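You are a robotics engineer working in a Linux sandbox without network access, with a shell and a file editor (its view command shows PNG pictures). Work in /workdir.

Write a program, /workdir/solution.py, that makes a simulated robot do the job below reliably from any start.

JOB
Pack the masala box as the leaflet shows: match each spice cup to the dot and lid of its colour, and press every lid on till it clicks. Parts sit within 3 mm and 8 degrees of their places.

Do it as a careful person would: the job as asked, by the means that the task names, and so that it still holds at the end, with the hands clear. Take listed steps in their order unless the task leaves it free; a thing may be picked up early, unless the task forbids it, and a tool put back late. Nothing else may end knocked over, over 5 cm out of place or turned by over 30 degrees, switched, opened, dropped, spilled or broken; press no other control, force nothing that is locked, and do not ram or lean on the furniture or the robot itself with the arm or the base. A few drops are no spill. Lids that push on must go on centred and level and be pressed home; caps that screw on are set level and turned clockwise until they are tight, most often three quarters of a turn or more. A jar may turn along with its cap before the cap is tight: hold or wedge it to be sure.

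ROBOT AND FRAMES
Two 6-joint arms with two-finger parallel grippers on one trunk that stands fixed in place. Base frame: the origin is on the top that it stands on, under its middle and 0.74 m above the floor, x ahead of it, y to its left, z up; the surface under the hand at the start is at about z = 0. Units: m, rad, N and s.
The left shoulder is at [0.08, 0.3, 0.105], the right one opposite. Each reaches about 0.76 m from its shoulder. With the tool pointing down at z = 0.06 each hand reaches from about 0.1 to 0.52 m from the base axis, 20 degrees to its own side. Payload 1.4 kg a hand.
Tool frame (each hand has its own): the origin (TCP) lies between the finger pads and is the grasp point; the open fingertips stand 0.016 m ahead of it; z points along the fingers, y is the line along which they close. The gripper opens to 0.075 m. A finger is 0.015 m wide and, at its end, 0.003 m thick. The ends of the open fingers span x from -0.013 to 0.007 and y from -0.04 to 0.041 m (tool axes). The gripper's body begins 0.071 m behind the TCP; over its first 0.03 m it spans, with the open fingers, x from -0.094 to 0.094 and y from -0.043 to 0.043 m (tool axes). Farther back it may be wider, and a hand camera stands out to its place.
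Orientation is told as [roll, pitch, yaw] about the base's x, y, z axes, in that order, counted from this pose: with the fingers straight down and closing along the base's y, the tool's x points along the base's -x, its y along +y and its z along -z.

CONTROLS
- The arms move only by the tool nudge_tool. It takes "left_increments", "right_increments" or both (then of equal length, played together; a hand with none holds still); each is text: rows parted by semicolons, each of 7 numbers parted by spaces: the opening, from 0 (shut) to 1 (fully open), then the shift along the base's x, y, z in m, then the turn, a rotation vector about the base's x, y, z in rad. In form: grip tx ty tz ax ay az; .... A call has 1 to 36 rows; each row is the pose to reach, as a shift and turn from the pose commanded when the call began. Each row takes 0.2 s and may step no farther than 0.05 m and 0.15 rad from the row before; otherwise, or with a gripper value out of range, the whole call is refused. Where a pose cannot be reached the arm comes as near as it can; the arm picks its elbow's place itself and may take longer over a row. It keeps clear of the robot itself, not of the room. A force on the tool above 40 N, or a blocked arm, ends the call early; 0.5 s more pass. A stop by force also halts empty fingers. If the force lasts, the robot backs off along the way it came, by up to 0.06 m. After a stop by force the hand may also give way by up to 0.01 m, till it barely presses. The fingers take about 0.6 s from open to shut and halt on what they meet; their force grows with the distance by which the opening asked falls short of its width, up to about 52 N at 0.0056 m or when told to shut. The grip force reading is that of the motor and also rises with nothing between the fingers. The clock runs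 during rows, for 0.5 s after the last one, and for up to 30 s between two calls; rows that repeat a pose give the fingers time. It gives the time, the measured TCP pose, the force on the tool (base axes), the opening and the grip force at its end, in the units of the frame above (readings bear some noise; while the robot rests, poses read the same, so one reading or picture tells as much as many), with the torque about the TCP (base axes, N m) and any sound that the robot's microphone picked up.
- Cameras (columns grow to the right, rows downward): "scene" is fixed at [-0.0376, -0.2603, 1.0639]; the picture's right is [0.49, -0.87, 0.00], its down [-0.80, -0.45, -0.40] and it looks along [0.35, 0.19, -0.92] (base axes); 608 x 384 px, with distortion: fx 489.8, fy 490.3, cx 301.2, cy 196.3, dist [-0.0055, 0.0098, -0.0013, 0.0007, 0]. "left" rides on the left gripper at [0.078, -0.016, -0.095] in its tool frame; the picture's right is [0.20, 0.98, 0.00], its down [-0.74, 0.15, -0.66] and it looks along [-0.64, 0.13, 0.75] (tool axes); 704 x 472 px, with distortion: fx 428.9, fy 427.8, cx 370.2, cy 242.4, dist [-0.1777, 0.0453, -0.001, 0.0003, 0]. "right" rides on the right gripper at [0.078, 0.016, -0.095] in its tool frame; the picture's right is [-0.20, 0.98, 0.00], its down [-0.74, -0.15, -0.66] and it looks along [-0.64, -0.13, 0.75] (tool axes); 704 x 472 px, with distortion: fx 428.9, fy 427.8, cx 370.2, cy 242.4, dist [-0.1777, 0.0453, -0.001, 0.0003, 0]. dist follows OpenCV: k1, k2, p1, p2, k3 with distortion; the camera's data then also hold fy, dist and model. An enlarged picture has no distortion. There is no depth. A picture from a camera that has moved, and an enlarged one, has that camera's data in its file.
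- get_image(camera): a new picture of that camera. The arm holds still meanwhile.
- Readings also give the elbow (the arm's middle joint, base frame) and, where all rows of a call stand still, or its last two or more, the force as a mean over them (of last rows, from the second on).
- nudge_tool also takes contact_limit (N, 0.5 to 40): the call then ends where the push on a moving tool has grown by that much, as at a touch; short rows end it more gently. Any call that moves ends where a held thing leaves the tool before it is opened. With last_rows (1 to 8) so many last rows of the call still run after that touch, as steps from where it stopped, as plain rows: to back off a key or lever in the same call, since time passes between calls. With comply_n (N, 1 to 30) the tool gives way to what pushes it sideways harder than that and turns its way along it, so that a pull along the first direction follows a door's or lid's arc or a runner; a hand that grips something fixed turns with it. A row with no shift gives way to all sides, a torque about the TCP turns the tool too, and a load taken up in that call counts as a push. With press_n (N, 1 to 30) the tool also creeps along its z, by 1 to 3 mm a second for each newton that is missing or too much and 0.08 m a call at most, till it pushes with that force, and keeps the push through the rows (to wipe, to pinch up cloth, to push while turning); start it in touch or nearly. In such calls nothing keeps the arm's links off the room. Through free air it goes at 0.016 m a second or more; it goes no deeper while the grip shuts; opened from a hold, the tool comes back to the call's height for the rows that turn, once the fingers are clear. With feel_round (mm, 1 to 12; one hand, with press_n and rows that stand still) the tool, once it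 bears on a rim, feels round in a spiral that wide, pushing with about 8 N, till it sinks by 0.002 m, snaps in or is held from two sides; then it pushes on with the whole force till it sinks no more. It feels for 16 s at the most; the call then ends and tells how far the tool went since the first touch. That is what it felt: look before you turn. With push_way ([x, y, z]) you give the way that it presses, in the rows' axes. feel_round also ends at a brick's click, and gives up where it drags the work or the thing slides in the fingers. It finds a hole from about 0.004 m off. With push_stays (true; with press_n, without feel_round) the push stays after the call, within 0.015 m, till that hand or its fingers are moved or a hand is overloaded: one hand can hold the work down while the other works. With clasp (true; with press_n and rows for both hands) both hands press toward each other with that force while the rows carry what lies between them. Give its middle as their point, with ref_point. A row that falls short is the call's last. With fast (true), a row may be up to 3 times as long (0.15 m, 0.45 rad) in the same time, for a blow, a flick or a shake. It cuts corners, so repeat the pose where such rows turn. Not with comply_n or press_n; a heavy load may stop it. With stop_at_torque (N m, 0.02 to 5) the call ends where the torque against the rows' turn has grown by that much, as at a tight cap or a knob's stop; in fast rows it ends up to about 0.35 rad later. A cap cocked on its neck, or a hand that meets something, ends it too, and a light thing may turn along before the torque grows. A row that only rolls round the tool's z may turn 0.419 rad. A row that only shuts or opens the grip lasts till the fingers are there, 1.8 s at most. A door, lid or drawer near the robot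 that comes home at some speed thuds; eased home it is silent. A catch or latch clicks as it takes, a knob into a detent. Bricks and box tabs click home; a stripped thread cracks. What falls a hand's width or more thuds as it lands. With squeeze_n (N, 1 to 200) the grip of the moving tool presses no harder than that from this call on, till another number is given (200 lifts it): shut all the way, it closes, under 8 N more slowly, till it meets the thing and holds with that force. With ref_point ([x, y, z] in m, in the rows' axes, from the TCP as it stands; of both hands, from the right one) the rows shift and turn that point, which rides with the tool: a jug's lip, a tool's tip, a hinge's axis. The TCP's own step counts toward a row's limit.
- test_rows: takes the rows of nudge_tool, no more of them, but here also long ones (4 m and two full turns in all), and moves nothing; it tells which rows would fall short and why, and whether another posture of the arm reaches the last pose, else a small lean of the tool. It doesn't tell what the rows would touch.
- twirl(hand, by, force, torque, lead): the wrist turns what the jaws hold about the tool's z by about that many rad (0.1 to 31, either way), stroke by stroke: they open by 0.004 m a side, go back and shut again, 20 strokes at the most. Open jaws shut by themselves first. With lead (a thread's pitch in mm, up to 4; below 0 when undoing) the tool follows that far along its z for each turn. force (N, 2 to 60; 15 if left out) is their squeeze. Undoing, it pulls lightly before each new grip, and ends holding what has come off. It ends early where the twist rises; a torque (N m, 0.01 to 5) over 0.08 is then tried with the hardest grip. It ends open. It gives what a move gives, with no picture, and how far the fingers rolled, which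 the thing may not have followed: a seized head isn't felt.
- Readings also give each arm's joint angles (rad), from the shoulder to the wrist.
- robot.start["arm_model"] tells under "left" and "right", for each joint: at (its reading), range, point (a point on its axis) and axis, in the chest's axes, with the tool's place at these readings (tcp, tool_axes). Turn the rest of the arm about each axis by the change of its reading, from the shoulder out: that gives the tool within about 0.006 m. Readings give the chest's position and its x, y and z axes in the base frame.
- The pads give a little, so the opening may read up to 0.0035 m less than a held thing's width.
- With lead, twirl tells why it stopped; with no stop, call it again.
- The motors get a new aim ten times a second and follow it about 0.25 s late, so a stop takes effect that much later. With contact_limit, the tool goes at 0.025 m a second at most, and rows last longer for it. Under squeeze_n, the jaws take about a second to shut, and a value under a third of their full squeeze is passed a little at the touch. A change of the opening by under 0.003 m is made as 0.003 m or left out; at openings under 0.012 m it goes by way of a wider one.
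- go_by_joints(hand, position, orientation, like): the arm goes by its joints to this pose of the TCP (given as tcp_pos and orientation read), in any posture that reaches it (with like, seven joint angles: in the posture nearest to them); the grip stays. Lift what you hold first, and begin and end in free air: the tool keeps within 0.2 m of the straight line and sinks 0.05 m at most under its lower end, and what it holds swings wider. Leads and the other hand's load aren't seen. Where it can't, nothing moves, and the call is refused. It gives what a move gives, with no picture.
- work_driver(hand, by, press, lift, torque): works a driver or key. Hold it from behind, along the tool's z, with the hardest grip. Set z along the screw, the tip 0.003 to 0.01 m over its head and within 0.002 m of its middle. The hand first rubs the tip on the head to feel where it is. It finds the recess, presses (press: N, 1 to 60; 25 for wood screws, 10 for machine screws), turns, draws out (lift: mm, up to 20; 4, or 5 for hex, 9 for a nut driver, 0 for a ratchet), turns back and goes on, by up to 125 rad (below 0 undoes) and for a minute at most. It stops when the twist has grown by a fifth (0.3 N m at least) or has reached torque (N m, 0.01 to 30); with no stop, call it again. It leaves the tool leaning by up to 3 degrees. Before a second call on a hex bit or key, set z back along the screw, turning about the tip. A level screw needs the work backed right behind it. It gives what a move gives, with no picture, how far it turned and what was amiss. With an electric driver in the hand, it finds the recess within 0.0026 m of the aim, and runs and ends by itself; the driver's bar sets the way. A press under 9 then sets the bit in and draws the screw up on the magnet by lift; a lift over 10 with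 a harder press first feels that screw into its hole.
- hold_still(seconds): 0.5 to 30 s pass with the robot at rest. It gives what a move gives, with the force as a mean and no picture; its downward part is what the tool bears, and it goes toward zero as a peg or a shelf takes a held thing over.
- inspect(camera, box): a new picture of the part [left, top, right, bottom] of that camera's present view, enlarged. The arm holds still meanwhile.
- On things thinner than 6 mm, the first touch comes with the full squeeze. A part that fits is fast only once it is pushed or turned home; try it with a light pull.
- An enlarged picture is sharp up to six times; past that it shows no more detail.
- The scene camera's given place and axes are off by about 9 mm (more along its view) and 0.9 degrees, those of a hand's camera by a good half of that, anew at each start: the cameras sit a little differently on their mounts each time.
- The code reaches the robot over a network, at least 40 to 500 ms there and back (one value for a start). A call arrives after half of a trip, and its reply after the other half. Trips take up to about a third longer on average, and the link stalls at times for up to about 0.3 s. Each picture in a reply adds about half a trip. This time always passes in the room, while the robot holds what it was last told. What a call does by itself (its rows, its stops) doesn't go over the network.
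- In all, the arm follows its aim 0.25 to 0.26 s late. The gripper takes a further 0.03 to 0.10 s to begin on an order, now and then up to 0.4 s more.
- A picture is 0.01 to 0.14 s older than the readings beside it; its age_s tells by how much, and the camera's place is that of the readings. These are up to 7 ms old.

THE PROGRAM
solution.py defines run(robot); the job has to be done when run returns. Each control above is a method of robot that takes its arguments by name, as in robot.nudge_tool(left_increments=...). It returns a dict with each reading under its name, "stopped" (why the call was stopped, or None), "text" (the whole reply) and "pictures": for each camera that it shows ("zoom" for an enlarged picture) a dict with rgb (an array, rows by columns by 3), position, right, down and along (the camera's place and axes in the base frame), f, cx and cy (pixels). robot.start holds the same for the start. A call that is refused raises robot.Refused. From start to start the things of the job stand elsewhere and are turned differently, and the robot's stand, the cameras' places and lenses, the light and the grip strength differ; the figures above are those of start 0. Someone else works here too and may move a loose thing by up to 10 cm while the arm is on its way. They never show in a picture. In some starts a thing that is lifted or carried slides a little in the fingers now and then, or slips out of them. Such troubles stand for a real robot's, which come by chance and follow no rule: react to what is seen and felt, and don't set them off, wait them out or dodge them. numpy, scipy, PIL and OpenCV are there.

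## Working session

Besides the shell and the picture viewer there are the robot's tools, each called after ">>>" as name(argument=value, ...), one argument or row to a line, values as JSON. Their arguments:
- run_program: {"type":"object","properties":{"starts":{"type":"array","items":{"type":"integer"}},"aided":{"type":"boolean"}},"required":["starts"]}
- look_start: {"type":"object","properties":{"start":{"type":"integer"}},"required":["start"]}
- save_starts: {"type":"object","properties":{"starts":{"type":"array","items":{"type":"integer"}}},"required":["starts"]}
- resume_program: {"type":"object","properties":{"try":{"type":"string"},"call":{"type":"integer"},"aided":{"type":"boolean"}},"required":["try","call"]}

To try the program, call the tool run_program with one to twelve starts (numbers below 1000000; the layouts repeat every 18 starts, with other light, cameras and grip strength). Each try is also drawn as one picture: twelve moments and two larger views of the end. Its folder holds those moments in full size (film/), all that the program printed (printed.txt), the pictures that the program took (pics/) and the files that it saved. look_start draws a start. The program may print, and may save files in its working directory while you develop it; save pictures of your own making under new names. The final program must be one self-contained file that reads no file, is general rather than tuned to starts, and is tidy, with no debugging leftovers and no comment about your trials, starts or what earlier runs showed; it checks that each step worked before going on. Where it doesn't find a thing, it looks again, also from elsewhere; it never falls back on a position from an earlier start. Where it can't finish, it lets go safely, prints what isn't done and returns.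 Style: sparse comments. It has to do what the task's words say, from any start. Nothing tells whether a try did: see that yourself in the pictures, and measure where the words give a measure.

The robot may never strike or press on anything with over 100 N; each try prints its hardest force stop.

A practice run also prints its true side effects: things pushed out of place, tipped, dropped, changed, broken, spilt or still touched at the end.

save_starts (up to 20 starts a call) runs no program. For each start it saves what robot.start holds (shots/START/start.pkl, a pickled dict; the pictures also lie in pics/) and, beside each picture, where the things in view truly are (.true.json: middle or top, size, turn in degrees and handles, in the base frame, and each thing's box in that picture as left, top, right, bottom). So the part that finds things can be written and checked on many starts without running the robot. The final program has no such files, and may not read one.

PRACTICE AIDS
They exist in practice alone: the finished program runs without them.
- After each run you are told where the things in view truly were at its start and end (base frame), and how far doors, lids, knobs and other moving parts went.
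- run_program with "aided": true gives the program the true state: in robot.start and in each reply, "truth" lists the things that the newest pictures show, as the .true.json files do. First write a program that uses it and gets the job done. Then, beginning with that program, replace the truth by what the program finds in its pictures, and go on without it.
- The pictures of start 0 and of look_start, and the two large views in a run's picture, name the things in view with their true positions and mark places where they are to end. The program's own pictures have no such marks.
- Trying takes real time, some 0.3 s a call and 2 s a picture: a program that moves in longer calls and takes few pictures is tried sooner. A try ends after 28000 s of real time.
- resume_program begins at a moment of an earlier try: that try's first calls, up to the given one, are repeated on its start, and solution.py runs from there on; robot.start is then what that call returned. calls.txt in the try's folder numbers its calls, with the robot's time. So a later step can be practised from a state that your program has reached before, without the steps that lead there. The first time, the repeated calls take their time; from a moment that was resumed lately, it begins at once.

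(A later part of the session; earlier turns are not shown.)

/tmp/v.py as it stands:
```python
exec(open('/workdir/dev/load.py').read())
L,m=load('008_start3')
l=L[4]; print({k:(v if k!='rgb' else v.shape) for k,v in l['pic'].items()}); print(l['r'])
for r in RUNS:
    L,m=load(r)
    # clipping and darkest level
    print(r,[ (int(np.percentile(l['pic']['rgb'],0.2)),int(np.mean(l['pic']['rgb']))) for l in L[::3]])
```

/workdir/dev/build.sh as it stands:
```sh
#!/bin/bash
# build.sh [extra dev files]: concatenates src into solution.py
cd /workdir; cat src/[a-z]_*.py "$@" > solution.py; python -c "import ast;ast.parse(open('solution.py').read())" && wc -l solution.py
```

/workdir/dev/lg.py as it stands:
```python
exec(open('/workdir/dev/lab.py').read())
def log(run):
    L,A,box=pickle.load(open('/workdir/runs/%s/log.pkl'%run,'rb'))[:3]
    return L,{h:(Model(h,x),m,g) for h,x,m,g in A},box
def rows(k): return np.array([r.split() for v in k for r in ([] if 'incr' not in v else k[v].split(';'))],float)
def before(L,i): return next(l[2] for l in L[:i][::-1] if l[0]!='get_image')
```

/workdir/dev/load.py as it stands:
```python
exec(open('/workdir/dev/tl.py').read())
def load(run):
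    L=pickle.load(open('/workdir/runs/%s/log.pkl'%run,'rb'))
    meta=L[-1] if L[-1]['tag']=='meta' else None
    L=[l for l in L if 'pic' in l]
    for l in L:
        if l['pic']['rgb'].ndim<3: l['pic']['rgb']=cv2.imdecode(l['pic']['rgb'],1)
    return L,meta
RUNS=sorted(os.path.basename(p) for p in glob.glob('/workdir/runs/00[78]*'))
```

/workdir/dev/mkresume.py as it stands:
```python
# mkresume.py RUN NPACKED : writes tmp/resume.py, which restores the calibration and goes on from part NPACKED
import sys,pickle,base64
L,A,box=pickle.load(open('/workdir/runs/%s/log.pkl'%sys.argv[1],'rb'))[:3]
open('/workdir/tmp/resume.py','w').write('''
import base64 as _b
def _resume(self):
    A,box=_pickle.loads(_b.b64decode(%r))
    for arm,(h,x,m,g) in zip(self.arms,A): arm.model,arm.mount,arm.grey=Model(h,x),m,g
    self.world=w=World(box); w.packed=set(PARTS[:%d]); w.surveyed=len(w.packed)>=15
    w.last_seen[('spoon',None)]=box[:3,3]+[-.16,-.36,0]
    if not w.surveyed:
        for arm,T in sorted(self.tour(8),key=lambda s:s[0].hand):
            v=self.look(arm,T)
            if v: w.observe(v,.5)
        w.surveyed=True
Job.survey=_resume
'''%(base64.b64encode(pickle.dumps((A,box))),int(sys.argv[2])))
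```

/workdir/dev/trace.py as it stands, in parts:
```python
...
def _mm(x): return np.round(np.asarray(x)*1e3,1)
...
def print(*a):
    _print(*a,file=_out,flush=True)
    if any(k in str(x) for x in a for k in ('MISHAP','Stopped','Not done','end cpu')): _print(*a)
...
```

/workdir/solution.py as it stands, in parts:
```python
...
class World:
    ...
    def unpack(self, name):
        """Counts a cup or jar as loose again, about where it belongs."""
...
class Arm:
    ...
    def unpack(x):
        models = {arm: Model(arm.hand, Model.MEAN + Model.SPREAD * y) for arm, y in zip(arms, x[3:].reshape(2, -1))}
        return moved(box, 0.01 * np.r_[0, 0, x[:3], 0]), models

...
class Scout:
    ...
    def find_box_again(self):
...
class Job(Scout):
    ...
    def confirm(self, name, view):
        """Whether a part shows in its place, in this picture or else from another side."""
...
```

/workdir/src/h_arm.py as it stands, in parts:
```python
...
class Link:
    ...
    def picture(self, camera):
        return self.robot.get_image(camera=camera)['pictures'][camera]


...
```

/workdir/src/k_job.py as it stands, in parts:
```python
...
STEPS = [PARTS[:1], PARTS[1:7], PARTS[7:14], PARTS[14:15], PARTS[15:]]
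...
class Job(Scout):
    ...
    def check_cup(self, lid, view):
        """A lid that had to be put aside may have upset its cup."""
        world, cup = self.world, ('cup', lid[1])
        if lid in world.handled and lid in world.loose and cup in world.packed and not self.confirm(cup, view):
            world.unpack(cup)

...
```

```bash
cd /workdir; python dev/mkresume.py 030_start213 12; cp tmp/resume.py tmp/resume_jar.py; cat >> tmp/resume_jar.py <<'EOF'
_r0=_resume
def _resume2(self):
    _r0(self)
    w=self.world
    view=self.find_box_again()
    name=('lid','blue')
    print('loose',{k:_mm(v[:3,3]).tolist() for k,v in w.loose.items()})
    ok=self.confirm(name,view); print('confirm',ok)
    w.handled.add(name)
    if not ok: w.unpack(('jar','blue'))
Job.survey=_resume2
EOF
dev/build.sh dev/trace.py tmp/resume_jar.py
```

```text
1859 solution.py
```

>>> resume_program(
  try="022_start213",
  call=398,
)

```text
start 213: the program crashed; ended at 547 s after 0 calls; force stops 0; side effects: none; picture: runs/032_start213/film.png
truly, at the start (base frame, m): turmeric cup middle [0.482, 0.011, 0.03], turned 138.0 degrees; chilli cup middle [0.332, 0.015, 0.03], turned -93.0 degrees; fennel cup middle [0.475, 0.156, 0.03], turned 154.0 degrees; salt cup middle [0.4, 0.0, 0.03], turned -90.0 degrees; mustard cup middle [0.21, 0.123, 0.027], turned 5.0 degrees; cumin cup middle [0.257, -0.003, 0.03], turned -80.0 degrees; coriander cup middle [0.4, 0.09, 0.03], turned -90.0 degrees; spice spoon middle [0.271, -0.53, 0.059], turned -90.0 degrees; spice cup lid middle [0.309, 0.111, 0.025], turned 131.0 degrees; spice cup lid middle [0.367, -0.357, 0.025], turned -73.0 degrees; spice cup lid middle [0.227, -0.464, 0.025], turned -29.0 degrees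; spice cup lid middle [0.265, -0.26, 0.025], turned -90.0 degrees; spice cup lid middle [0.244, 0.238, 0.022], turned -158.0 degrees; spice cup lid middle [0.25, -0.09, 0.025], turned 111.0 degrees; masala box lid middle [0.432, -0.538, 0.042], turned -5.0 degrees; masala box middle [0.43, -0.184, 0.032], turned -90.0 degrees
truly, at the end (base frame, m): turmeric cup middle [0.429, -0.166, 0.034], turned 119.0 degrees; chilli cup middle [0.427, -0.228, 0.034], turned -42.0 degrees; fennel cup middle [0.482, -0.2, 0.034], turned 14.0 degrees; salt cup middle [0.484, -0.137, 0.034], turned -91.0 degrees; mustard cup middle [0.431, -0.102, 0.034], turned 71.0 degrees; cumin cup middle [0.377, -0.132, 0.037], turned -152.0 degrees; coriander cup middle [0.372, -0.197, 0.034], turned -113.0 degrees; spice spoon middle [0.271, -0.53, 0.059], turned -90.0 degrees; spice cup lid middle [0.429, -0.166, 0.058], turned -104.0 degrees; spice cup lid middle [0.427, -0.228, 0.058], turned 81.0 degrees; spice cup lid middle [0.482, -0.2, 0.058], turned -54.0 degrees; spice cup lid middle [0.484, -0.137, 0.058], turned -16.0 degrees; spice cup lid middle [0.431, -0.102, 0.058], turned -76.0 degrees; spice cup lid middle [0.373, -0.133, 0.061], turned 177.0 degrees; masala box lid middle [0.432, -0.538, 0.042], turned -5.0 degrees; spice parts board middle [0.38, -0.17, 0.017], turned -90.0 degrees
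 546.8 end cpu 1 pics 0 calls 0 packed 12
Traceback (most recent call last):
  File "solution.py", line 1832, in run
    try: job.run()
         ~~~~~~~^^
  File "solution.py", line 1756, in run
    trouble = self.persist(self.survey) or self.pack_all()
              ~~~~~~~~~~~~^^^^^^^^^^^^^
  File "solution.py", line 1726, in persist
    return step()
  File "solution.py", line 1851, in _resume2
    _r0(self)
    ~~~^^^^^^
  File "solution.py", line 1844, in _resume
    for arm,T in sorted(self.tour(8),key=lambda s:s[0].hand):
                        ~~~~~~~~~^^^
  File "solution.py", line 1351, in tour
    options = [arm.outlooks(cells.reshape(len(xs), -1, 3), self.obstacles()) for arm in self.arms]
               ~~~~~~~~~~~~^^^^^^^^^^^^^^^^^^^^^^^^^^^^^^^^^^^^^^^^^^^^^^^^^
  File "solution.py", line 1156, in outlooks
    view, screens = View(self.link.robot.start['pictures'][self.hand]), S[(S[:, 6] > 0.05) & (S[:, 6] < 1)]
                         ~~~~~~~~~~~~~~~~~~~~~~~~~~~~~~~~~^^^^^^^^^^^
KeyError: 'left'
```

```bash
cd /workdir; python - <<'EOF'
s=open('dev/mkresume.py').read()
s=s.replace("    for arm,(h,x,m,g) in zip(self.arms,A)","    self.link.robot.start.setdefault('pictures',{})\n    for c in ('left','right'): self.link.robot.start['pictures'][c]=self.link.picture(c)\n    for arm,(h,x,m,g) in zip(self.arms,A)")
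open('dev/mkresume.py','w').write(s)
EOF
python dev/mkresume.py 030_start213 12; cp tmp/resume.py tmp/resume_jar.py; cat >> tmp/resume_jar.py <<'EOF'
_r0=_resume
def _resume2(self):
    _r0(self)
    w=self.world
    view=self.find_box_again()
    name=('lid','blue')
    print('loose',{k:_mm(v[:3,3]).tolist() for k,v in w.loose.items()})
    ok=self.confirm(name,view); print('confirm',ok)
    w.handled.add(name)
    if not ok: w.unpack(('jar','blue'))
Job.survey=_resume2
EOF
dev/build.sh dev/trace.py tmp/resume_jar.py
```

```text
1861 solution.py
```

>>> resume_program(
  try="022_start213",
  call=398,
)

```text
start 213: the program ran to its end; ended at 726 s after 137 calls; force stops 0; side effects: none; picture: runs/033_start213/film.png
truly, at the start (base frame, m): turmeric cup middle [0.482, 0.011, 0.03], turned 138.0 degrees; chilli cup middle [0.332, 0.015, 0.03], turned -93.0 degrees; fennel cup middle [0.475, 0.156, 0.03], turned 154.0 degrees; salt cup middle [0.4, 0.0, 0.03], turned -90.0 degrees; mustard cup middle [0.21, 0.123, 0.027], turned 5.0 degrees; cumin cup middle [0.257, -0.003, 0.03], turned -80.0 degrees; coriander cup middle [0.4, 0.09, 0.03], turned -90.0 degrees; spice spoon middle [0.271, -0.53, 0.059], turned -90.0 degrees; spice cup lid middle [0.309, 0.111, 0.025], turned 131.0 degrees; spice cup lid middle [0.367, -0.357, 0.025], turned -73.0 degrees; spice cup lid middle [0.227, -0.464, 0.025], turned -29.0 degrees; spice cup lid middle [0.265, -0.26, 0.025], turned -90.0 degrees; spice cup lid middle [0.244, 0.238, 0.022], turned -158.0 degrees; spice cup lid middle [0.25, -0.09, 0.025], turned 111.0 degrees; masala box lid middle [0.432, -0.538, 0.042], turned -5.0 degrees; masala box middle [0.43, -0.184, 0.032],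 turned -90.0 degrees
truly, at the end (base frame, m): spice cup lid middle [0.429, -0.166, 0.058], turned -104.0 degrees; spice cup lid middle [0.427, -0.228, 0.058], turned 81.0 degrees; spice cup lid middle [0.483, -0.199, 0.058], turned -54.0 degrees; spice cup lid middle [0.484, -0.137, 0.058], turned -16.0 degrees; spice cup lid middle [0.431, -0.102, 0.058], turned -76.0 degrees; spice cup lid middle [0.375, -0.133, 0.058], turned 175.0 degrees; spice cup lid middle [0.373, -0.196, 0.058], turned 82.0 degrees; masala box lid middle [0.428, -0.166, 0.073], turned 48.0 degrees; spice parts board middle [0.38, -0.17, 0.017], turned -90.0 degrees; masala box middle [0.428, -0.18, 0.032], turned -92.0 degrees
 726.2 end cpu 25 pics 38 calls 133 packed 16
```

```bash
cd /workdir; cat runs/033_start213/trace.txt | cut -c1-190 | head -90
```

```text
 586.9 box q0.62 s1.00 p0.45 6 [  3.    0.6 -29.8  -2.9   5.9  -0.2]
loose {('lid', 'orange'): [255.4, -90.2, 11.6], ('spoon', None): [274.2, -532.2, 12.0]}
 586.9 box q0.62 s1.00 p0.45 3 [ 2.3  0.7 -1.   0.   0.  -0.2]
 586.9 #22 NOTSIT ('lid', 'blue') q0.69 s1.00 p0.76 [-3.4 -0.6  3. ] tilt [ 1.6 -7.6  0. ]
 588.5 box q0.61 s0.97 p0.43 3 [ 2.  -0.7 -3.7  0.7 -1.2  0.2]
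 588.5 #24 NOTSIT ('lid', 'blue') q0.72 s1.00 p0.81 [-3.3 -0.6  2.7] tilt [ 1.8 -7.9  0. ]
 590.7 box q0.67 s0.78 p0.47 3 [ 1.   3.2 -1.8 -0.  -0.7  0.3]
 590.7 #26 NOTSIT ('lid', 'blue') q0.68 s1.00 p0.73 [-3.3 -0.7  2.3] tilt [ 2.  -8.1  0. ]
 594.7 box q0.54 s0.90 p0.38 5 [-2.1 -1.9  2.7 -0.7  2.6  0.1]
 594.7 #28 NOTSIT ('lid', 'blue') q0.67 s1.00 p0.74 [-3.2 -1.2  2.8] tilt [ 2.1 -7.9 -0. ]
confirm False
 594.7 PLAN ('jar', 'blue') [ 379.9 -131.6   16. ] t0 0.1 right [13.  0. 30.] None
 598.0 #30 observe ('jar', 'blue') ('q0.66 s1.00 p0.80', [384.5, -133.1, 19.5], 9)
 601.8 #33   settled [0.9 0.1 0.4] [-0.  -0.2 -0.6]
 603.0 #34 {'squeeze_n': 200} None [] [-1.9 -1.   0.3] w 13.3 58.9
 604.2 #36 load jar q0.54 s0.82 p0.37 pt [1.8 0.1 0.1] lean [12.7 -0.7] w 13.3
 607.7 #38 load jar q0.52 s0.82 p0.40 pt [1.9 0.  0.1] lean [12.8 -0.6] w 12.9
 607.7 box q0.65 s0.62 p0.31 4 [ 1.   2.6 -5.5  0.6 -2.6 -0.4]
 609.1 #40 load jar q0.52 s0.82 p0.37 pt [1.9 0.  0.1] lean [13.  -0.5] w 12.9
 609.1 box q0.64 s0.88 p0.49 2 [ 1.2 -0.1  3.1 -0.3  0.1  0.4]
 611.7 #42   settled [0.1 0.2 0. ] [-2.6  0.7 -0.9]
 613.1 #43 {'contact_limit': 12} None [] [0.6 1.1 1.7] w 12.9 59.1
 613.1   lowered, left 0.7
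 617.1 box q0.65 s0.87 p0.51 2 [ 0.6 -0.4 -0.3  0.2 -0.5  0.4]
 617.1 #47 SITS ('jar', 'blue') q0.62 s1.00 p0.73 [ 0.3 -0.3 -0.4] tilt [-0.1 -0.1 -0. ]
 617.1 PLAN ('lid', 'orange') [255.4 -90.2  11.6] t0 1.2 right [13.  0. 47.] None
 618.9 #49 observe ('lid', 'orange') ('q0.66 s1.00 p0.76', [255.6, -91.2, 12.1], 0)
 622.1 #51   settled [0.5 0.2 0.5] [ 2.6  0.  -0.9]
 623.9 #52 {'squeeze_n': 40} None [] [0.2 0.3 2.6] w 13.3 37.3
 625.1 #54 load lid q0.64 s0.78 p0.55 pt [ 0.7 -0.  -0.7] lean [12.9 -0. ] w 13.3
 628.0 #56 load lid q0.60 s0.78 p0.48 pt [ 0.8 -0.1 -0.8] lean [13. -0.] w 13.3
 628.0 box q0.60 s0.62 p0.30 4 [ 2.9  0.7  7.2 -0.9  1.3 -0.6]
 629.8 #58 load lid q0.62 s0.78 p0.50 pt [ 0.7 -0.  -0.7] lean [13.1  0.1] w 13.3
 629.8 box q0.51 s0.22 p0.09 2 [ 1.1 -1.4 -3.2  0.1 -0.7 -0.6]
 633.9 #63   settled [ 1.4  0.8 -0.4] [-0.  -3.5  0.8]
 636.0 #64 {'press_n': 5, 'push_way': [0, 0, -1]} None [] [ 0.2 -0.5  7. ] w 13.3 38.0
 639.0 #65 {'press_n': 28, 'push_way': [0, 0, -1]} None ['heard: snap'] [-2.5 -1.1 26.7] w 13.7 35.5
 644.4 box q0.53 s0.80 p3.44 2 [-0.3 -1.7  0.   0.2  0.6 -0.6]
 644.4 #70 SITS ('lid', 'orange') q0.68 s1.00 p0.74 [ 0.1 -0.5 -0. ] tilt [-0.1 -0.   0. ]
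 648.2 #72 observe ('cover', None) ('q0.49 s0.84 p2.00', [437.1, -539.2, 12.0], 0)
 648.2 PLAN ('cover', None) [ 437.1 -539.2   12. ] t0 0.1 right [ 13.   0. -32.] None
 650.3 #74 observe ('cover', None) ('q0.53 s0.64 p1.37', [435.7, -539.8, 11.9], 0)
 655.4 #79   settled [-0.2 -0.9 -0.1] [ 0.9 -2.   3.7]
 656.6 #80 {'squeeze_n': 200} None [] [ 1.7 -1.   1. ] w 25.8 59.3
 657.8 #82 load cover q0.47 s0.58 p0.50 pt [ 0.4 -0.  -0.9] lean [13.2  0.5] w 25.8
 663.3 #84 load cover q0.41 s0.58 p0.16 pt [ 0.2 -0.1 -0.9] lean [13.2  0.4] w 25.8
 663.3 box q0.41 s0.59 p1.48 4 [-3.1 -0.8 -7.4  1.7 -1.1 -0.6]
 666.3 #86 load cover q0.48 s0.58 p0.39 pt [ 0.3 -0.1 -0.8] lean [13.4  0.3] w 25.8
 666.3 box q0.36 s0.64 p0.62 2 [ 0.7 -1.5  6.7 -0.2 -0.1  0.1]
 671.4 #91   settled [ 1.4 -1.3  0.2] [ 2.  -1.3  1.6]
 673.5 #92 {'press_n': 5, 'push_way': [0, 0, -1]} None [] [3.  0.7 3.2] w 25.8 58.9
 676.0 #95 load cover q0.39 s0.57 p0.18 pt [ 0.6  0.  -0.9] lean [16.  -0.1] w 25.8
 676.0 box q0.42 s0.60 p1.36 4 [-4.3  0.7 -3.3 -0.9  1.8 -0.8]
 678.9 #97 load cover q0.45 s0.57 p0.34 pt [ 0.6  0.  -0.8] lean [16.1 -0.2] w 25.8
 678.9 box q0.36 s0.64 p0.65 2 [ 1.  -2.2  9.1 -0.2  0.  -0.1]
 682.5 #100   settled [-0.2  0.5  0. ] [-1.3 -2.7 -2. ]
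 684.7 #101 {'press_n': 5, 'push_way': [0, 0, -1]} None [] [2.5 1.6 5.5] w 25.8 58.4
 687.7 #102 {'press_n': 28, 'push_way': [0, 0, -1]} None ['heard: snap'] [-4.  -1.7 25.4] w 25.8 59.1
 693.0 box q0.44 s0.60 p1.46 1 [-2.4  1.5 -7.9  0.1 -0.8  0. ]
 693.0 #107 SITS ('cover', None) q0.51 s0.64 p0.89 [-0.9  0.   0.2] tilt [-0.2  0.2  0. ]
 693.0 PLAN ('spoon', None) [ 274.2 -532.2   12. ] t0 0.4 right [12.  0.  0.] None
 696.5 #109 observe ('spoon', None) ('q0.51 s0.82 p0.22', [275.2, -531.0, 11.6], 0)
 702.1 #114   settled [ 0.4 -0.5 -0.1] [-1.8 -3.6 -3. ]
 704.4 #115 {'squeeze_n': 20} None [] [-0.9  0.6  1. ] w 23.6 17.2
 706.0 #117 load spoon q0.45 s0.77 p0.10 pt [ 0.2 -0.2 -0. ] lean [12.2  0.1] w 23.6
 710.1 #119 load spoon q0.47 s0.76 p0.12 pt [ 0.3 -0.1 -0. ] lean [12.3  0.6] w 23.6
 710.1 box q0.44 s0.41 p1.09 1 [-4.5  0.4 -2.4  0.4 -1.4 -1.2]
 712.3 #121 load spoon q0.38 s0.76 p0.03 pt [ 0.2 -0.1 -0. ] lean [12.1  0.3] w 23.6
 712.3 box q0.41 s0.43 p1.01 4 [-0.1  1.5  3.9 -0.8  1.7 -0.1]
 717.2 #126   settled [-0.3 -0.7 -0. ] [ 0.1 -1.6 -0.4]
 719.7 #127 {'contact_limit': 12} None [] [2.2 0.3 3. ] w 23.6 17.6
 719.7   lowered, left -0.9
 719.7 box q0.41 s0.45 p1.00 2 [ 2.3  2.   3.6 -0.5 -0.3 -0.3]
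 719.7 #128 load spoon q0.53 s0.58 p0.12 pt [ 0.1 -0.3 -0. ] lean [12.8 -0.3] w 23.6
 719.7 #128 SITS ('spoon', None) q0.53 s0.58 p0.12 [-1.3  0.5 -0.9] tilt [0.4 0.8 0.1]
 723.7 box q0.41 s0.41 p0.96 2 [-1.4 -0.8 -3.   0.9  0.7 -0.1]
 723.7 #132 SITS ('spoon', None) q0.48 s0.83 p0.17 [-0.2  1.2 -0. ] tilt [ 1.  -0.6  0. ]
 726.2 end cpu 25 pics 38 calls 133 packed 16
```

View /workdir/runs/033_start213/film.png

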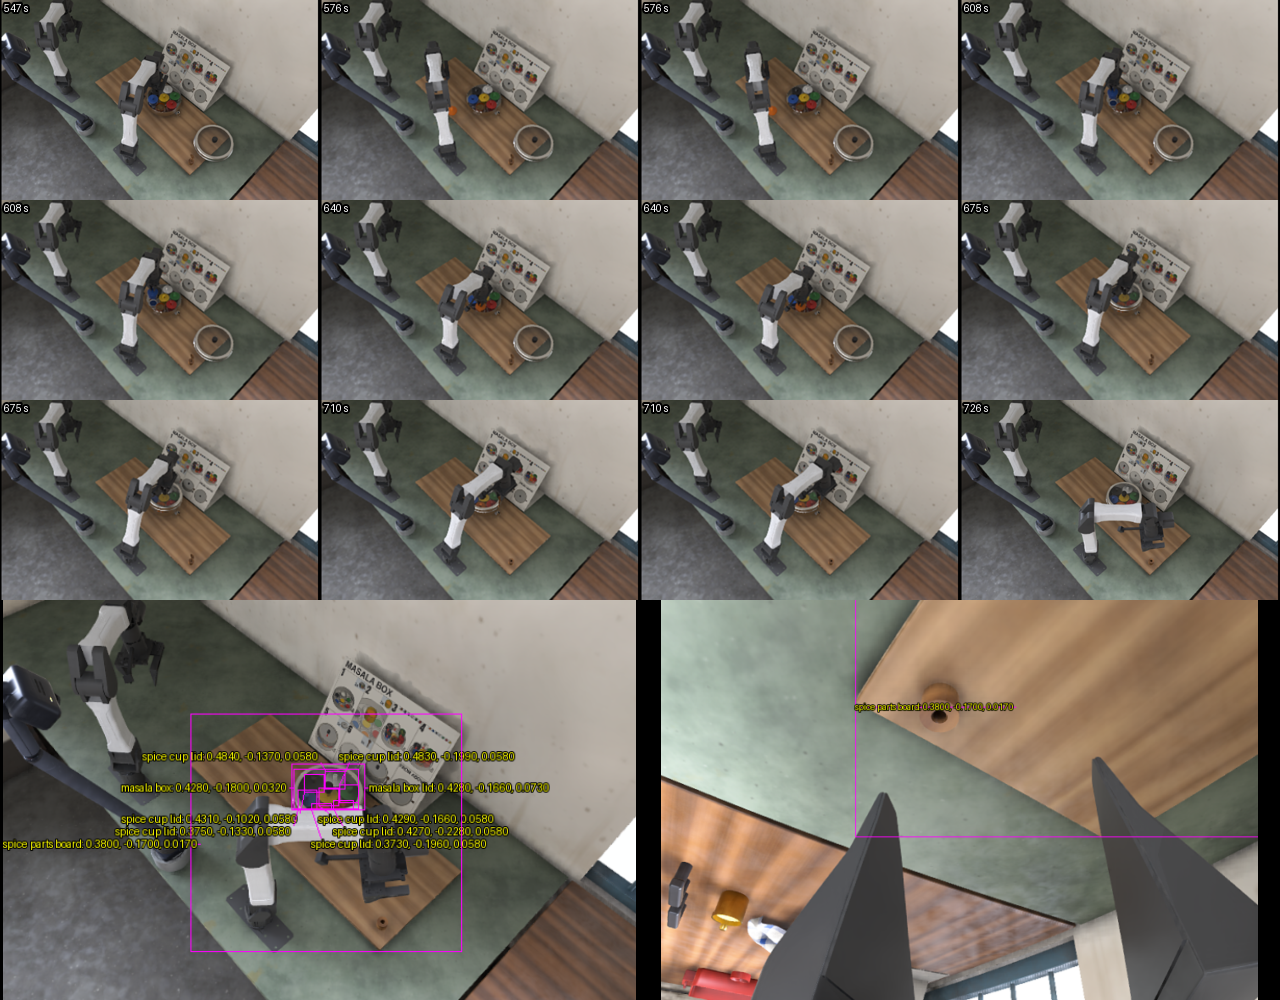

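```bash
cd /workdir; cp tmp/resume.py tmp/resume_cup.py; cat >> tmp/resume_cup.py <<'EOF'
_r0=_resume
def _resume2(self):
    _r0(self)
    w=self.world
    view=self.find_box_again()
    name=('lid','blue')
    print('loose',{k:_mm(v[:3,3]).tolist() for k,v in w.loose.items()})
    w.handled.add(name)
    self.check_cup(name,view)
    print('packed cup', ('cup','blue') in w.packed)
Job.survey=_resume2
del STEPS[3:]
EOF
dev/build.sh dev/trace.py tmp/resume_cup.py
```

```text
1862 solution.py
```

>>> resume_program(
  try="022_start213",
  call=375,
)

```text
start 213: the program ran to its end; ended at 868 s after 176 calls; force stops 0; side effects: none; picture: runs/034_start213/film.png
truly, at the start (base frame, m): turmeric cup middle [0.482, 0.011, 0.03], turned 138.0 degrees; chilli cup middle [0.332, 0.015, 0.03], turned -93.0 degrees; fennel cup middle [0.475, 0.156, 0.03], turned 154.0 degrees; salt cup middle [0.4, 0.0, 0.03], turned -90.0 degrees; mustard cup middle [0.21, 0.123, 0.027], turned 5.0 degrees; cumin cup middle [0.257, -0.003, 0.03], turned -80.0 degrees; coriander cup middle [0.4, 0.09, 0.03], turned -90.0 degrees; spice spoon middle [0.271, -0.53, 0.059], turned -90.0 degrees; spice cup lid middle [0.309, 0.111, 0.025], turned 131.0 degrees; spice cup lid middle [0.367, -0.357, 0.025], turned -73.0 degrees; spice cup lid middle [0.227, -0.464, 0.025], turned -29.0 degrees; spice cup lid middle [0.265, -0.26, 0.025], turned -90.0 degrees; spice cup lid middle [0.244, 0.238, 0.022], turned -158.0 degrees; spice cup lid middle [0.25, -0.09, 0.025], turned 111.0 degrees; masala box lid middle [0.432, -0.538, 0.042], turned -5.0 degrees; masala box middle [0.43, -0.184, 0.032], turned -90.0 degrees
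truly, at the end (base frame, m): turmeric cup middle [0.429, -0.166, 0.034], turned 119.0 degrees; fennel cup middle [0.482, -0.2, 0.034], turned 14.0 degrees; salt cup middle [0.484, -0.137, 0.034], turned -91.0 degrees; mustard cup middle [0.431, -0.102, 0.034], turned 71.0 degrees; cumin cup middle [0.382, -0.131, 0.045], turned -140.0 degrees; coriander cup middle [0.372, -0.197, 0.034], turned -113.0 degrees; spice spoon middle [0.271, -0.53, 0.059], turned -90.0 degrees; spice cup lid middle [0.429, -0.166, 0.058], turned -104.0 degrees; spice cup lid middle [0.427, -0.228, 0.058], turned 81.0 degrees; spice cup lid middle [0.482, -0.2, 0.058], turned -54.0 degrees; spice cup lid middle [0.484, -0.137, 0.058], turned -16.0 degrees; spice cup lid middle [0.431, -0.102, 0.058], turned -76.0 degrees; spice cup lid middle [0.312, 0.001, 0.025], turned -155.0 degrees; masala box lid middle [0.432, -0.538, 0.042], turned -5.0 degrees; spice parts board middle [0.38, -0.17, 0.017], turned -90.0 degrees; masala box middle [0.427, -0.18, 0.032], turned -92.0 degrees
 566.1 #29 MISHAP ('cup', 'blue') no hand reaches it
 571.2 #33 MISHAP ('cup', 'blue') no hand reaches it
 593.3 #45 MISHAP ('cup', 'blue') no hand reaches it
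 646.2 #71 MISHAP ('cup', 'blue') it is not where it was
 684.3 #86 MISHAP ('cup', 'blue') it is not where it was
 709.6 #98 MISHAP ('cup', 'blue') no hand reaches it
 737.2 #114 MISHAP ('cup', 'blue') its place stays uncertain
 745.9 #119 MISHAP ('cup', 'blue') no hand reaches it
 794.6 #143 MISHAP ('cup', 'blue') it is not where it was
 815.9 #153 MISHAP ('cup', 'blue') it is not where it was
Not done: the blue cup, the blue lid, the orange lid, the glass lid, the spoon. Stopped because of the blue cup: it is nowhere to be seen.
 868.1 end cpu 64 pics 73 calls 176 packed 11
```

```bash
cd /workdir; cat runs/034_start213/trace.txt | cut -c1-190 | head -50; ls runs/034_start213/pics | head -40; cat tmp/v.py
```

```text
 555.8 box q0.62 s1.00 p0.47 6 [  2.1   1.9 -31.7  -2.9   5.7  -0.2]
loose {('lid', 'blue'): [317.4, -0.4, 11.2], ('lid', 'orange'): [255.1, -90.5, 11.7], ('spoon', None): [273.8, -532.2, 11.9]}
 555.8 box q0.62 s1.00 p0.47 3 [ 2.2  2.   0.  -0.  -0.  -0.2]
 555.8 #22 NOTSIT ('cup', 'blue') q0.26 s1.00 p-0.06 [-2.5  0.1  2. ] tilt [-0.9  0.4 -0. ]
 557.7 box q0.60 s1.00 p0.43 3 [ 1.7  0.5  0.9 -0.  -1.1 -0. ]
 557.7 #24 NOTSIT ('cup', 'blue') q0.28 s1.00 p-0.02 [-5.8 -0.6  9.2] tilt [-3.1 -3.1  0. ]
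 560.6 box q0.66 s0.83 p0.52 5 [ 1.   5.3 -0.8  0.   1.3  0.6]
 560.6 #26 NOTSIT ('cup', 'blue') q0.23 s0.93 p-0.14 [ 2.1 -1.3  0.1] tilt [-1.8 -1.6 -0. ]
 566.1 box q0.52 s0.75 p0.25 3 [-0.9 -1.5 -6.5  0.3 -0.9  0.3]
 566.1 #29 NOTSIT ('cup', 'blue') q0.15 s0.89 p-0.27 [1.1 2.  0.3] tilt [ 0.9 -1.9 -0. ]
packed cup False
 566.1 PLAN ('cup', 'blue') [ 380.4 -132.9   16. ] t0 inf left [ -45.    0. -161.] None
 566.1 #29 MISHAP ('cup', 'blue') no hand reaches it
 568.7 box q0.63 s1.00 p0.47 2 [ 2.7  0.5  2.7  0.4 -0.5  0.8]
 571.2 #33 observe ('cup', 'blue') ('q0.51 s0.97 p0.43', [401.8, -136.0, 26.0], 40)
 571.2 PLAN ('cup', 'blue') [ 401.8 -136.    26. ] t40 inf left [ -45.    0. -166.] None
 571.2 #33 MISHAP ('cup', 'blue') no hand reaches it
 574.0 box q0.62 s1.00 p0.43 2 [ 0.2  1.8  5.  -0.7  0.8  0. ]
 576.6 #37 observe ('cup', 'blue') None
 581.3 #39 observe ('cup', 'blue') None
 585.7 #41 observe ('cup', 'blue') ('q0.56 s1.00 p0.28', [312.7, -35.0, 11.7], 1)
 585.7 PLAN ('cup', 'blue') [312.7 -35.   11.7] t1 2.9 right [13.  0. 46.] None
 588.9 #43 observe ('cup', 'blue') ('q0.60 s0.96 p0.48', [395.9, -139.3, 31.9], 42)
 588.9 PLAN ('cup', 'blue') [ 395.9 -139.3   31.9] t42 10.6 right [ -8.   0. -11.] [ 301.3 -286.6   12. ]
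 593.3 #45 observe ('cup', 'blue') ('q0.67 s0.77 p0.59', [396.2, -139.1, 32.4], 45)
 593.3 PLAN ('cup', 'blue') [ 396.2 -139.1   32.4] t45 inf left [ -45.    0. -170.] None
 593.3 #45 MISHAP ('cup', 'blue') no hand reaches it
 598.5 box q0.61 s1.00 p0.43 2 [ 1.9  0.8 -4.4  0.6 -0.9 -0.4]
 600.3 #50 observe ('cup', 'blue') None
 604.5 #52 observe ('cup', 'blue') None
 609.4 #54 observe ('cup', 'blue') None
 614.6 #56 observe ('cup', 'blue') None
 621.3 #59 observe ('cup', 'blue') None
 627.6 #62 observe ('cup', 'blue') None
 630.3 #64 observe ('cup', 'blue') None
 636.3 #67 observe ('cup', 'blue') ('q0.50 s1.00 p0.22', [289.3, 34.2, 8.5], 1)
 636.3 PLAN ('cup', 'blue') [289.3  34.2   8.5] t1 3.2 right [ 13.   0. 106.] None
 646.2 #71 observe ('cup', 'blue') None
 646.2 #71 MISHAP ('cup', 'blue') it is not where it was
 651.7 box q0.62 s1.00 p0.45 2 [ 2.   0.9  0.6 -0.2 -0.4  0.5]
 654.8 #76 observe ('cup', 'blue') None
 662.5 #79 observe ('cup', 'blue') None
 674.8 #83 observe ('cup', 'blue') ('q0.55 s0.81 p0.31', [323.2, 25.5, 2.7], 2)
 674.8 PLAN ('cup', 'blue') [325.7  35.8   8.6] t0 3.0 right [13.  0. 62.] None
 684.3 #86 observe ('cup', 'blue') None
 684.3 #86 MISHAP ('cup', 'blue') it is not where it was
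 688.8 box q0.60 s1.00 p0.43 4 [ 0.3  0.8  3.4 -0.2  1.6  0.2]
 692.8 #91 observe ('cup', 'blue') None
 702.4 #94 observe ('cup', 'blue') None
 707.7 #96 observe ('cup', 'blue') None
423_left.json
423_left.png
424_left.json
424_left.png
425_right.json
425_right.png
428_left.json
428_left.png
431_right.json
431_right.png
433_right.json
433_right.png
435_right.json
435_right.png
437_right.json
437_right.png
440_right.json
440_right.png
442_right.json
442_right.png
444_right.json
444_right.png
446_right.json
446_right.png
448_right.json
448_right.png
450_right.json
450_right.png
453_right.json
453_right.png
455_right.json
455_right.png
457_right.json
457_right.png
460_right.json
460_right.png
462_right.json
462_right.png
464_right.json
464_right.png
import sys,glob,cv2,numpy as np
run=sys.argv[1]; a,b=int(sys.argv[2]),int(sys.argv[3]); cols=int(sys.argv[4]) if len(sys.argv)>4 else 4
fs=[f for f in sorted(glob.glob('runs/%s/pics/*.png'%run)) if a<=int(f.split('/')[-1][:3])<=b]
ims=[]
w=1600//cols; h=w*472//704
for f in fs:
    im=cv2.resize(cv2.imread(f),(w,h),interpolation=cv2.INTER_AREA); cv2.putText(im,f.split('/')[-1][:-4],(4,16),0,.55,(0,255,255),2); ims.append(im)
while len(ims)%cols: ims.append(0*ims[0])
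cv2.imwrite('tmp/sheet.png',np.vstack([np.hstack(ims[i:i+cols]) for i in range(0,len(ims),cols)]))
```

```bash
cd /workdir; python tmp/v.py 034_start213 444 470 4
```

```text
(no output)
```

View /workdir/tmp/sheet.png

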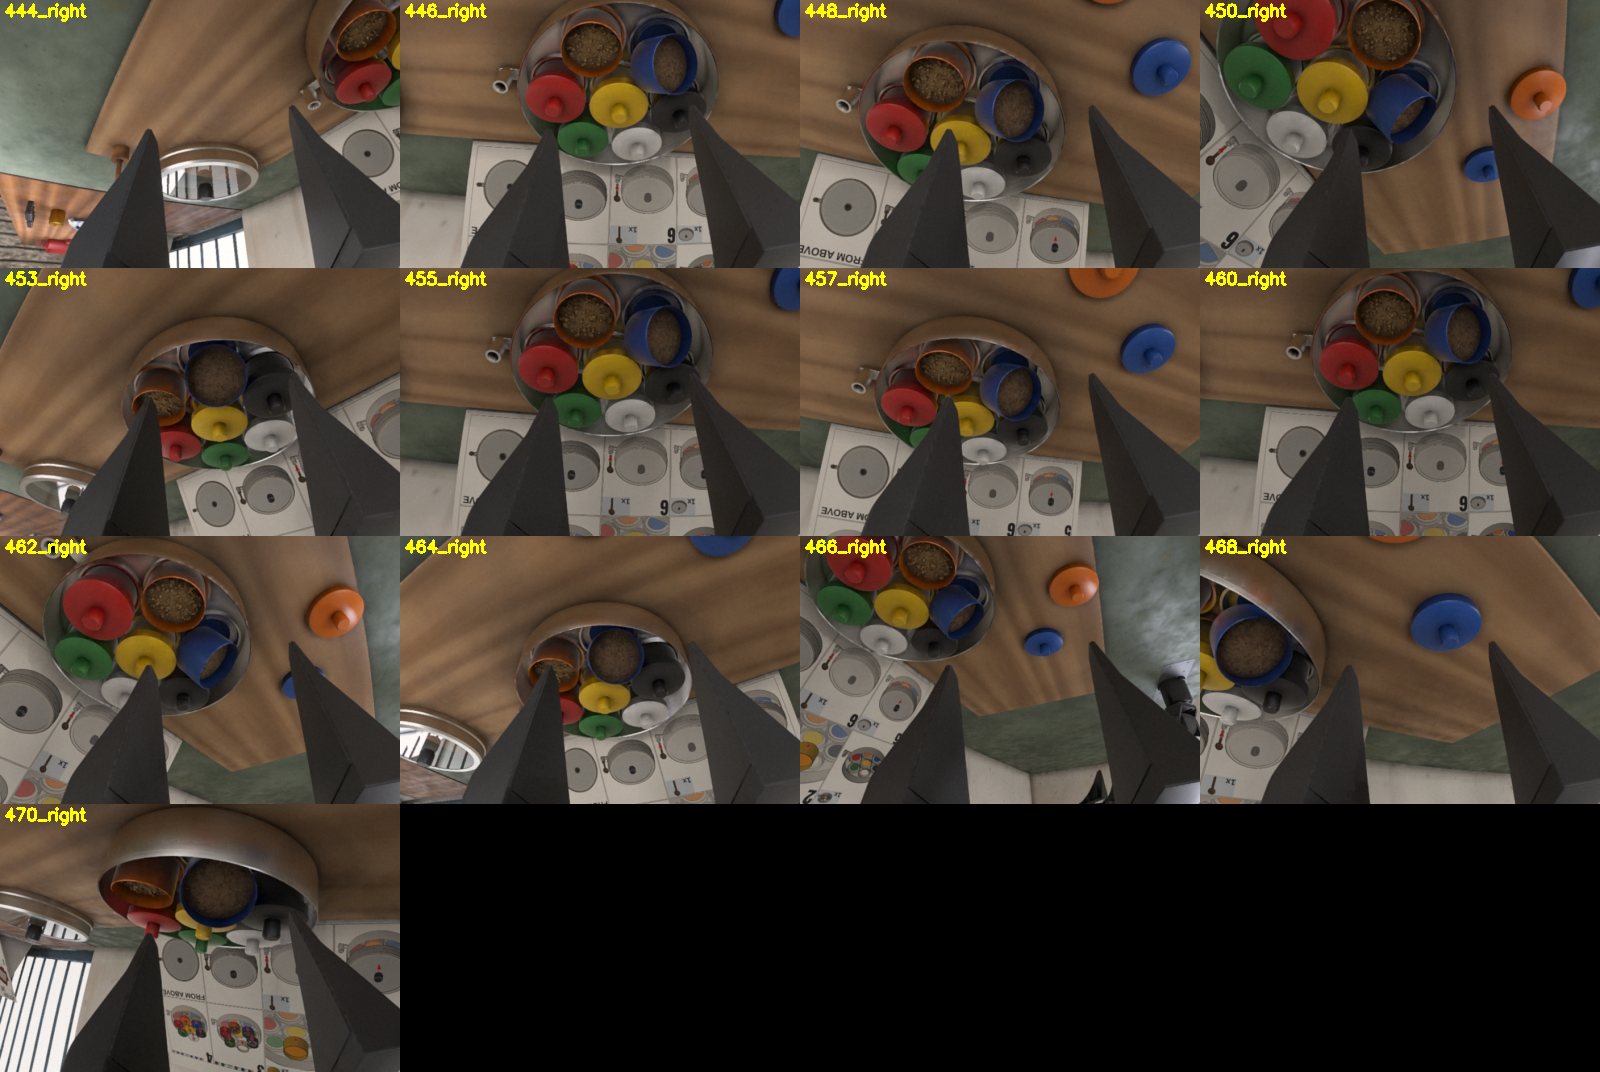

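```bash
cd /workdir; cat dev/slips.py; grep -h "slipped" runs/0{16,17,18,19,20,30}_*/trace.txt | sed 's/.*MISHAP//' | sed "s/, '[a-z]*')/)/" | sort | uniq -c; ls runs/0{16,17,18,19,20,30}_*/trace.txt | wc -l; for f in runs/0{16,17,18,19,20,30}_*/trace.txt; do echo -n "$(grep -c slipped $f) "; done; echo; grep -h "MISHAP" runs/0{19,20,30}_*/trace.txt | sed 's/.*MISHAP//' | sed "s/, '[a-z]*')/)/" | sort | uniq -c
```

```text
exec(open('/workdir/dev/lg.py').read())
import sys,re
np.set_printoptions(precision=0,suppress=True,linewidth=170)
for d in sorted(glob.glob('/workdir/runs/%s_start*'%sys.argv[1])):
    if not os.path.exists(d+'/log.pkl'): continue
    t=open(d+'/trace.txt').read().split('\n'); L=None
    for j,l in enumerate(t):
        if 'slipped out' in l:
            L=L or pickle.load(open(d+'/log.pkl','rb'))[0]; i=int(re.search(r'#(\d+)',l).group(1)); c,k,r=L[i-1][:3]; h=[x for x in SIDE if x+'_increments' in k][0]
            g=next(x for x in L[:i][::-1] if x[0]!='get_image' and 'squeeze_n' in x[1])[2]
            nxt=next((x for x in t[j:] if 'PLAN' in x),'')
            print(os.path.basename(d),l.split('MISHAP')[1][:20],'grasp',np.array(g[h+'_tcp_pos'])*1e3,'slip',np.array(r[h+'_tcp_pos'])*1e3,'dt %.1f'%(r['clock']-g['clock']),r['stopped'] and r['stopped'][:16],'->',nxt[nxt.find(')')+1:][:32], [x for x in r['text'].split('\n') if x.startswith('heard')])
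      4  ('cover', None) it slipped out of the fingers
     13  ('cup') it slipped out of the fingers
      3  ('lid') it slipped out of the fingers
55
0 0 0 0 0 0 0 0 0 0 0 1 0 0 0 1 0 0 0 1 1 1 0 1 0 0 1 0 2 0 0 0 0 1 0 0 0 2 0 1 0 0 1 0 0 0 2 1 1 1 0 0 0 0 1 
      4  ('cover', None) it slipped out of the fingers
      1  ('cover', None) the hand does not get there
      1  ('cup') a move was refused (the rows must be a list of 1 to 36 entries)
      5  ('cup') it is not where it was
     11  ('cup') it slipped out of the fingers
      1  ('cup') no hand reaches it
      3  ('cup') the hand does not get there
     45  ('cup') there is no free way
      2  ('lid') it is not where it was
      3  ('lid') it slipped out of the fingers
      1  ('lid') the grasp missed
      6  ('lid') the robot is in its own way
      1  None the pictures of the box do not agree
```

```bash
cd /workdir; cat > dev/leans.py <<'EOF'
import sys,glob,re,numpy as np,collections
rows=collections.defaultdict(list)
for f in sorted(sum([glob.glob('/workdir/runs/%s_start*/trace.txt'%g) for g in sys.argv[1:]],[])):
    t=open(f).read().split('\n'); lean=None; kind=None
    for j,l in enumerate(t):
        m=re.search(r'load (\w+) .*lean \[\s*(-?[\d.]+)',l)
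        if m: kind,lean=m.group(1),float(m.group(2))
        if 'heard: snap' in l:
            b=next((x for x in t[j:] if ' box q' in x),'')
            m=re.search(r'\[(.*)\]',b)
            if m:
                v=np.array(m.group(1).split(),float); rows[kind,int(round(lean/6.5)*6.5)].append(np.hypot(v[3],v[4]))
for k in sorted(rows): print(k,len(rows[k]),'median %.1f'%np.median(rows[k]),'top',np.sort(rows[k])[::-1][:6].round(1))
EOF
python dev/leans.py 019 020 030
```

```text
('cover', 13) 28 median 0.6 top [2.2 1.9 1.9 1.4 1.4 1.2]
('cover', 19) 5 median 0.6 top [1.1 0.9 0.6 0.4 0.3]
('cover', 26) 1 median 1.0 top [1.]
('cover', 32) 1 median 2.6 top [2.6]
('lid', -13) 1 median 2.3 top [2.3]
('lid', -6) 12 median 1.4 top [2.6 2.2 2.  2.  1.4 1.4]
('lid', 6) 2 median 1.5 top [2.6 0.3]
('lid', 13) 180 median 0.8 top [2.6 2.6 2.5 2.5 2.4 2.3]
('lid', 19) 29 median 1.1 top [2.6 2.3 2.  1.9 1.5 1.5]
('lid', 26) 7 median 0.9 top [2.1 1.4 1.3 0.9 0.8 0.6]
('lid', 32) 14 median 1.6 top [12.3  6.1  3.7  2.9  2.2  2.1]
```

```bash
cd /workdir; cat dev/ev8.py; cat dev/lay.py | head -40
```

```text
# parts displaced by up to 10 cm (or dropped along the way): is there a chain of plans and routes?
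exec(open('/workdir/dev/lay.py').read())
import time,sys
from multiprocessing import Pool
np.set_printoptions(precision=3,suppress=True,linewidth=170)
class Rb: start=Lk.reply; Refused=Exception
def chain(sc,name,P):
    w=sc.world; kind=name[0]; steps=[]
    for hop in range(4):
        w.expect(name,P); p=make_plan(w,sc.arms,name,[])
        if p.cost==np.inf: return steps+['NOPLAN']
        arm=p.arm; T=P@grasp(kind,p.yaw,p.lean); arm.load=None; arm.opening=OPEN
        if route(arm.model,hull(arm.hand,OPEN),arm.rest_pose(),T@LOOK,w.obstacles(),.022)[1]>.7*.022: return steps+['NOWAY-in']
        w.forget(name); L=inv(grasp(kind,0,p.lean)); balls=np.vstack([hull(arm.hand,GRIPS[kind].width),skin(kind,L)])
        lean=p.lean[None]
        if p.spot is None: (c,),(yaw,)=rate_place(w,arm,name,lean); goal=w.goal(name); hov=GRIPS[kind].hover
        else: (c,),(yaw,)=rate_spot(w,arm,name,lean,p.spot); goal=p.spot; hov=first_lift(kind)
        ex=p.lean[0]-np.clip(p.lean[0],*STANDING)
        B=lifted(goal@pose(rz(yaw)@ry(ex),0)@inv(L),hov)
        way,short=route(arm.model,balls,lifted(T,first_lift(kind)),B,w.obstacles(),.022)
        if short>.7*.022:
            print(p,short); print(np.array(way))
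            for a,b in zip(way,way[1:]):
                Q=np.array(sweep(arm.hand,a,b,.02)); print((clearance(balls,Q,w.obstacles())*1e3).round(),arm.model.ease(Q).round(2))
            return steps+['NOWAY-out']
        steps.append('%s%.0f'%(arm.hand[0],p.cost))
        if p.spot is None: return steps
        P=p.spot
    return steps+['LOOP']
def one(s):
    cv2.setNumThreads(1); rng=np.random.default_rng(s+100*int(sys.argv[1])); box,o=layout(s); out=[]; n=0
    while n<int(sys.argv[2]):
        sc=Scout(Rb); sc.world=w=World(box); true_ground(w); w.surveyed=True
        for arm in sc.arms: arm.model=Model(arm.hand,Model.MEAN+Model.SPREAD*rng.normal(size=19))
        k=rng.integers(16); name=PARTS[k]
        if name not in o: continue
        w.packed=set(PARTS[:k])
        for m,T in o.items():
            if m not in w.packed and m!=name: w.expect(m,T)
        a=rng.uniform(0,6.3); p=o[name][:3,3]+rng.uniform(.04,.1)*np.array([np.cos(a),np.sin(a),0])
        r=shape_of(name[0]).drums[0].radius; off=(abs(p[:2]-box[:2,3]-BOARD_MIDDLE)-BOARD_HALF).max()
        if abs(off)<r*.5: continue
        p[2]=BOARD if off<0 else 0; P=shift(*p)
        if clearance(np.array([[0,0,.015,0]]),P,w.solids()[1:])<max(r,.014)+.001: continue
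        n+=1; st=chain(sc,name,P)
        if st[-1].isupper() or 'NO' in st[-1]: out.append('%s %s %s'%(name,p,st))
    return s,out
for s,out in Pool(2).imap(one,eval(sys.argv[3]) if len(sys.argv)>3 else range(18)): print(s,*out,sep=' | ',flush=True)
# true layouts of the 18 saved starts
exec(open('/workdir/dev/lab.py').read())
BOX={s:xy for xy,ss in {(.43,-.07):[0,4,14,16,17],(.43,-.17):[1,7,10,11,12,13,15],(.38,-.02):[2,9],(.43,-.02):[3],(.43,-.12):[5],(.38,-.12):[6],(.43,.23):[8]}.items() for s in ss}
def layout(s):
    seen={}
    for f in sorted(glob.glob('/workdir/shots/%d/pics/*.true.json'%s),key=lambda f:'scene' not in f):
        T=json.load(open(f)); T=T['things'] if isinstance(T,dict) else T
        for t in T: seen.setdefault((t['name'],tuple(t['centre'])),t)
    out={}; lids=iter(COLOURS); box=shift(*BOX[s],BOARD)
    for t in seen.values():
        n=t['name']
        if n=='masala box': box=shift(t['centre'][0],t['centre'][1]+.0145,BOARD)
    for t in seen.values():
        n=t['name']
        name=('cup',NAME[n.split()[0]]) if n.endswith(' cup') else ('cover',None) if n=='masala box lid' else ('spoon',None) if n=='spice spoon' else ('lid',next(lids)) if n=='spice cup lid' else None
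        if not name: continue
        c=np.array(t['centre']); d=c[:2]-box[:2,3]+[.05,0]; e=abs(d)-[.16,.4]; k=e.argmax(); way=np.zeros(3); way[k]=np.sign(d[k])
        R=rot(np.cross(UP,way)*np.radians(t.get('tilt',0)))
        h={'cup':.018,'lid':.013,'cover':.03,'spoon':.047}[name[0]]
        out[name]=pose(R,c-R[:,2]*h)
    return box,out
def start_pic(s,cam): return pickle.load(open('/workdir/shots/%d/start.pkl'%s,'rb'))['pictures'][cam]
class Lk: reply=pickle.load(open('/workdir/shots/0/start.pkl','rb'))
def true_ground(w):
    nx,ny=(len(np.arange(a,b,.005)) for a,b in zip(w.low,w.high)); off=(abs(w.cells-w.box[:2,3]-BOARD_MIDDLE)-BOARD_HALF).max(1)
    w.ground=np.array([off<0,(off>0)&(off<.09)],np.float32).reshape(2,nx,ny)
```

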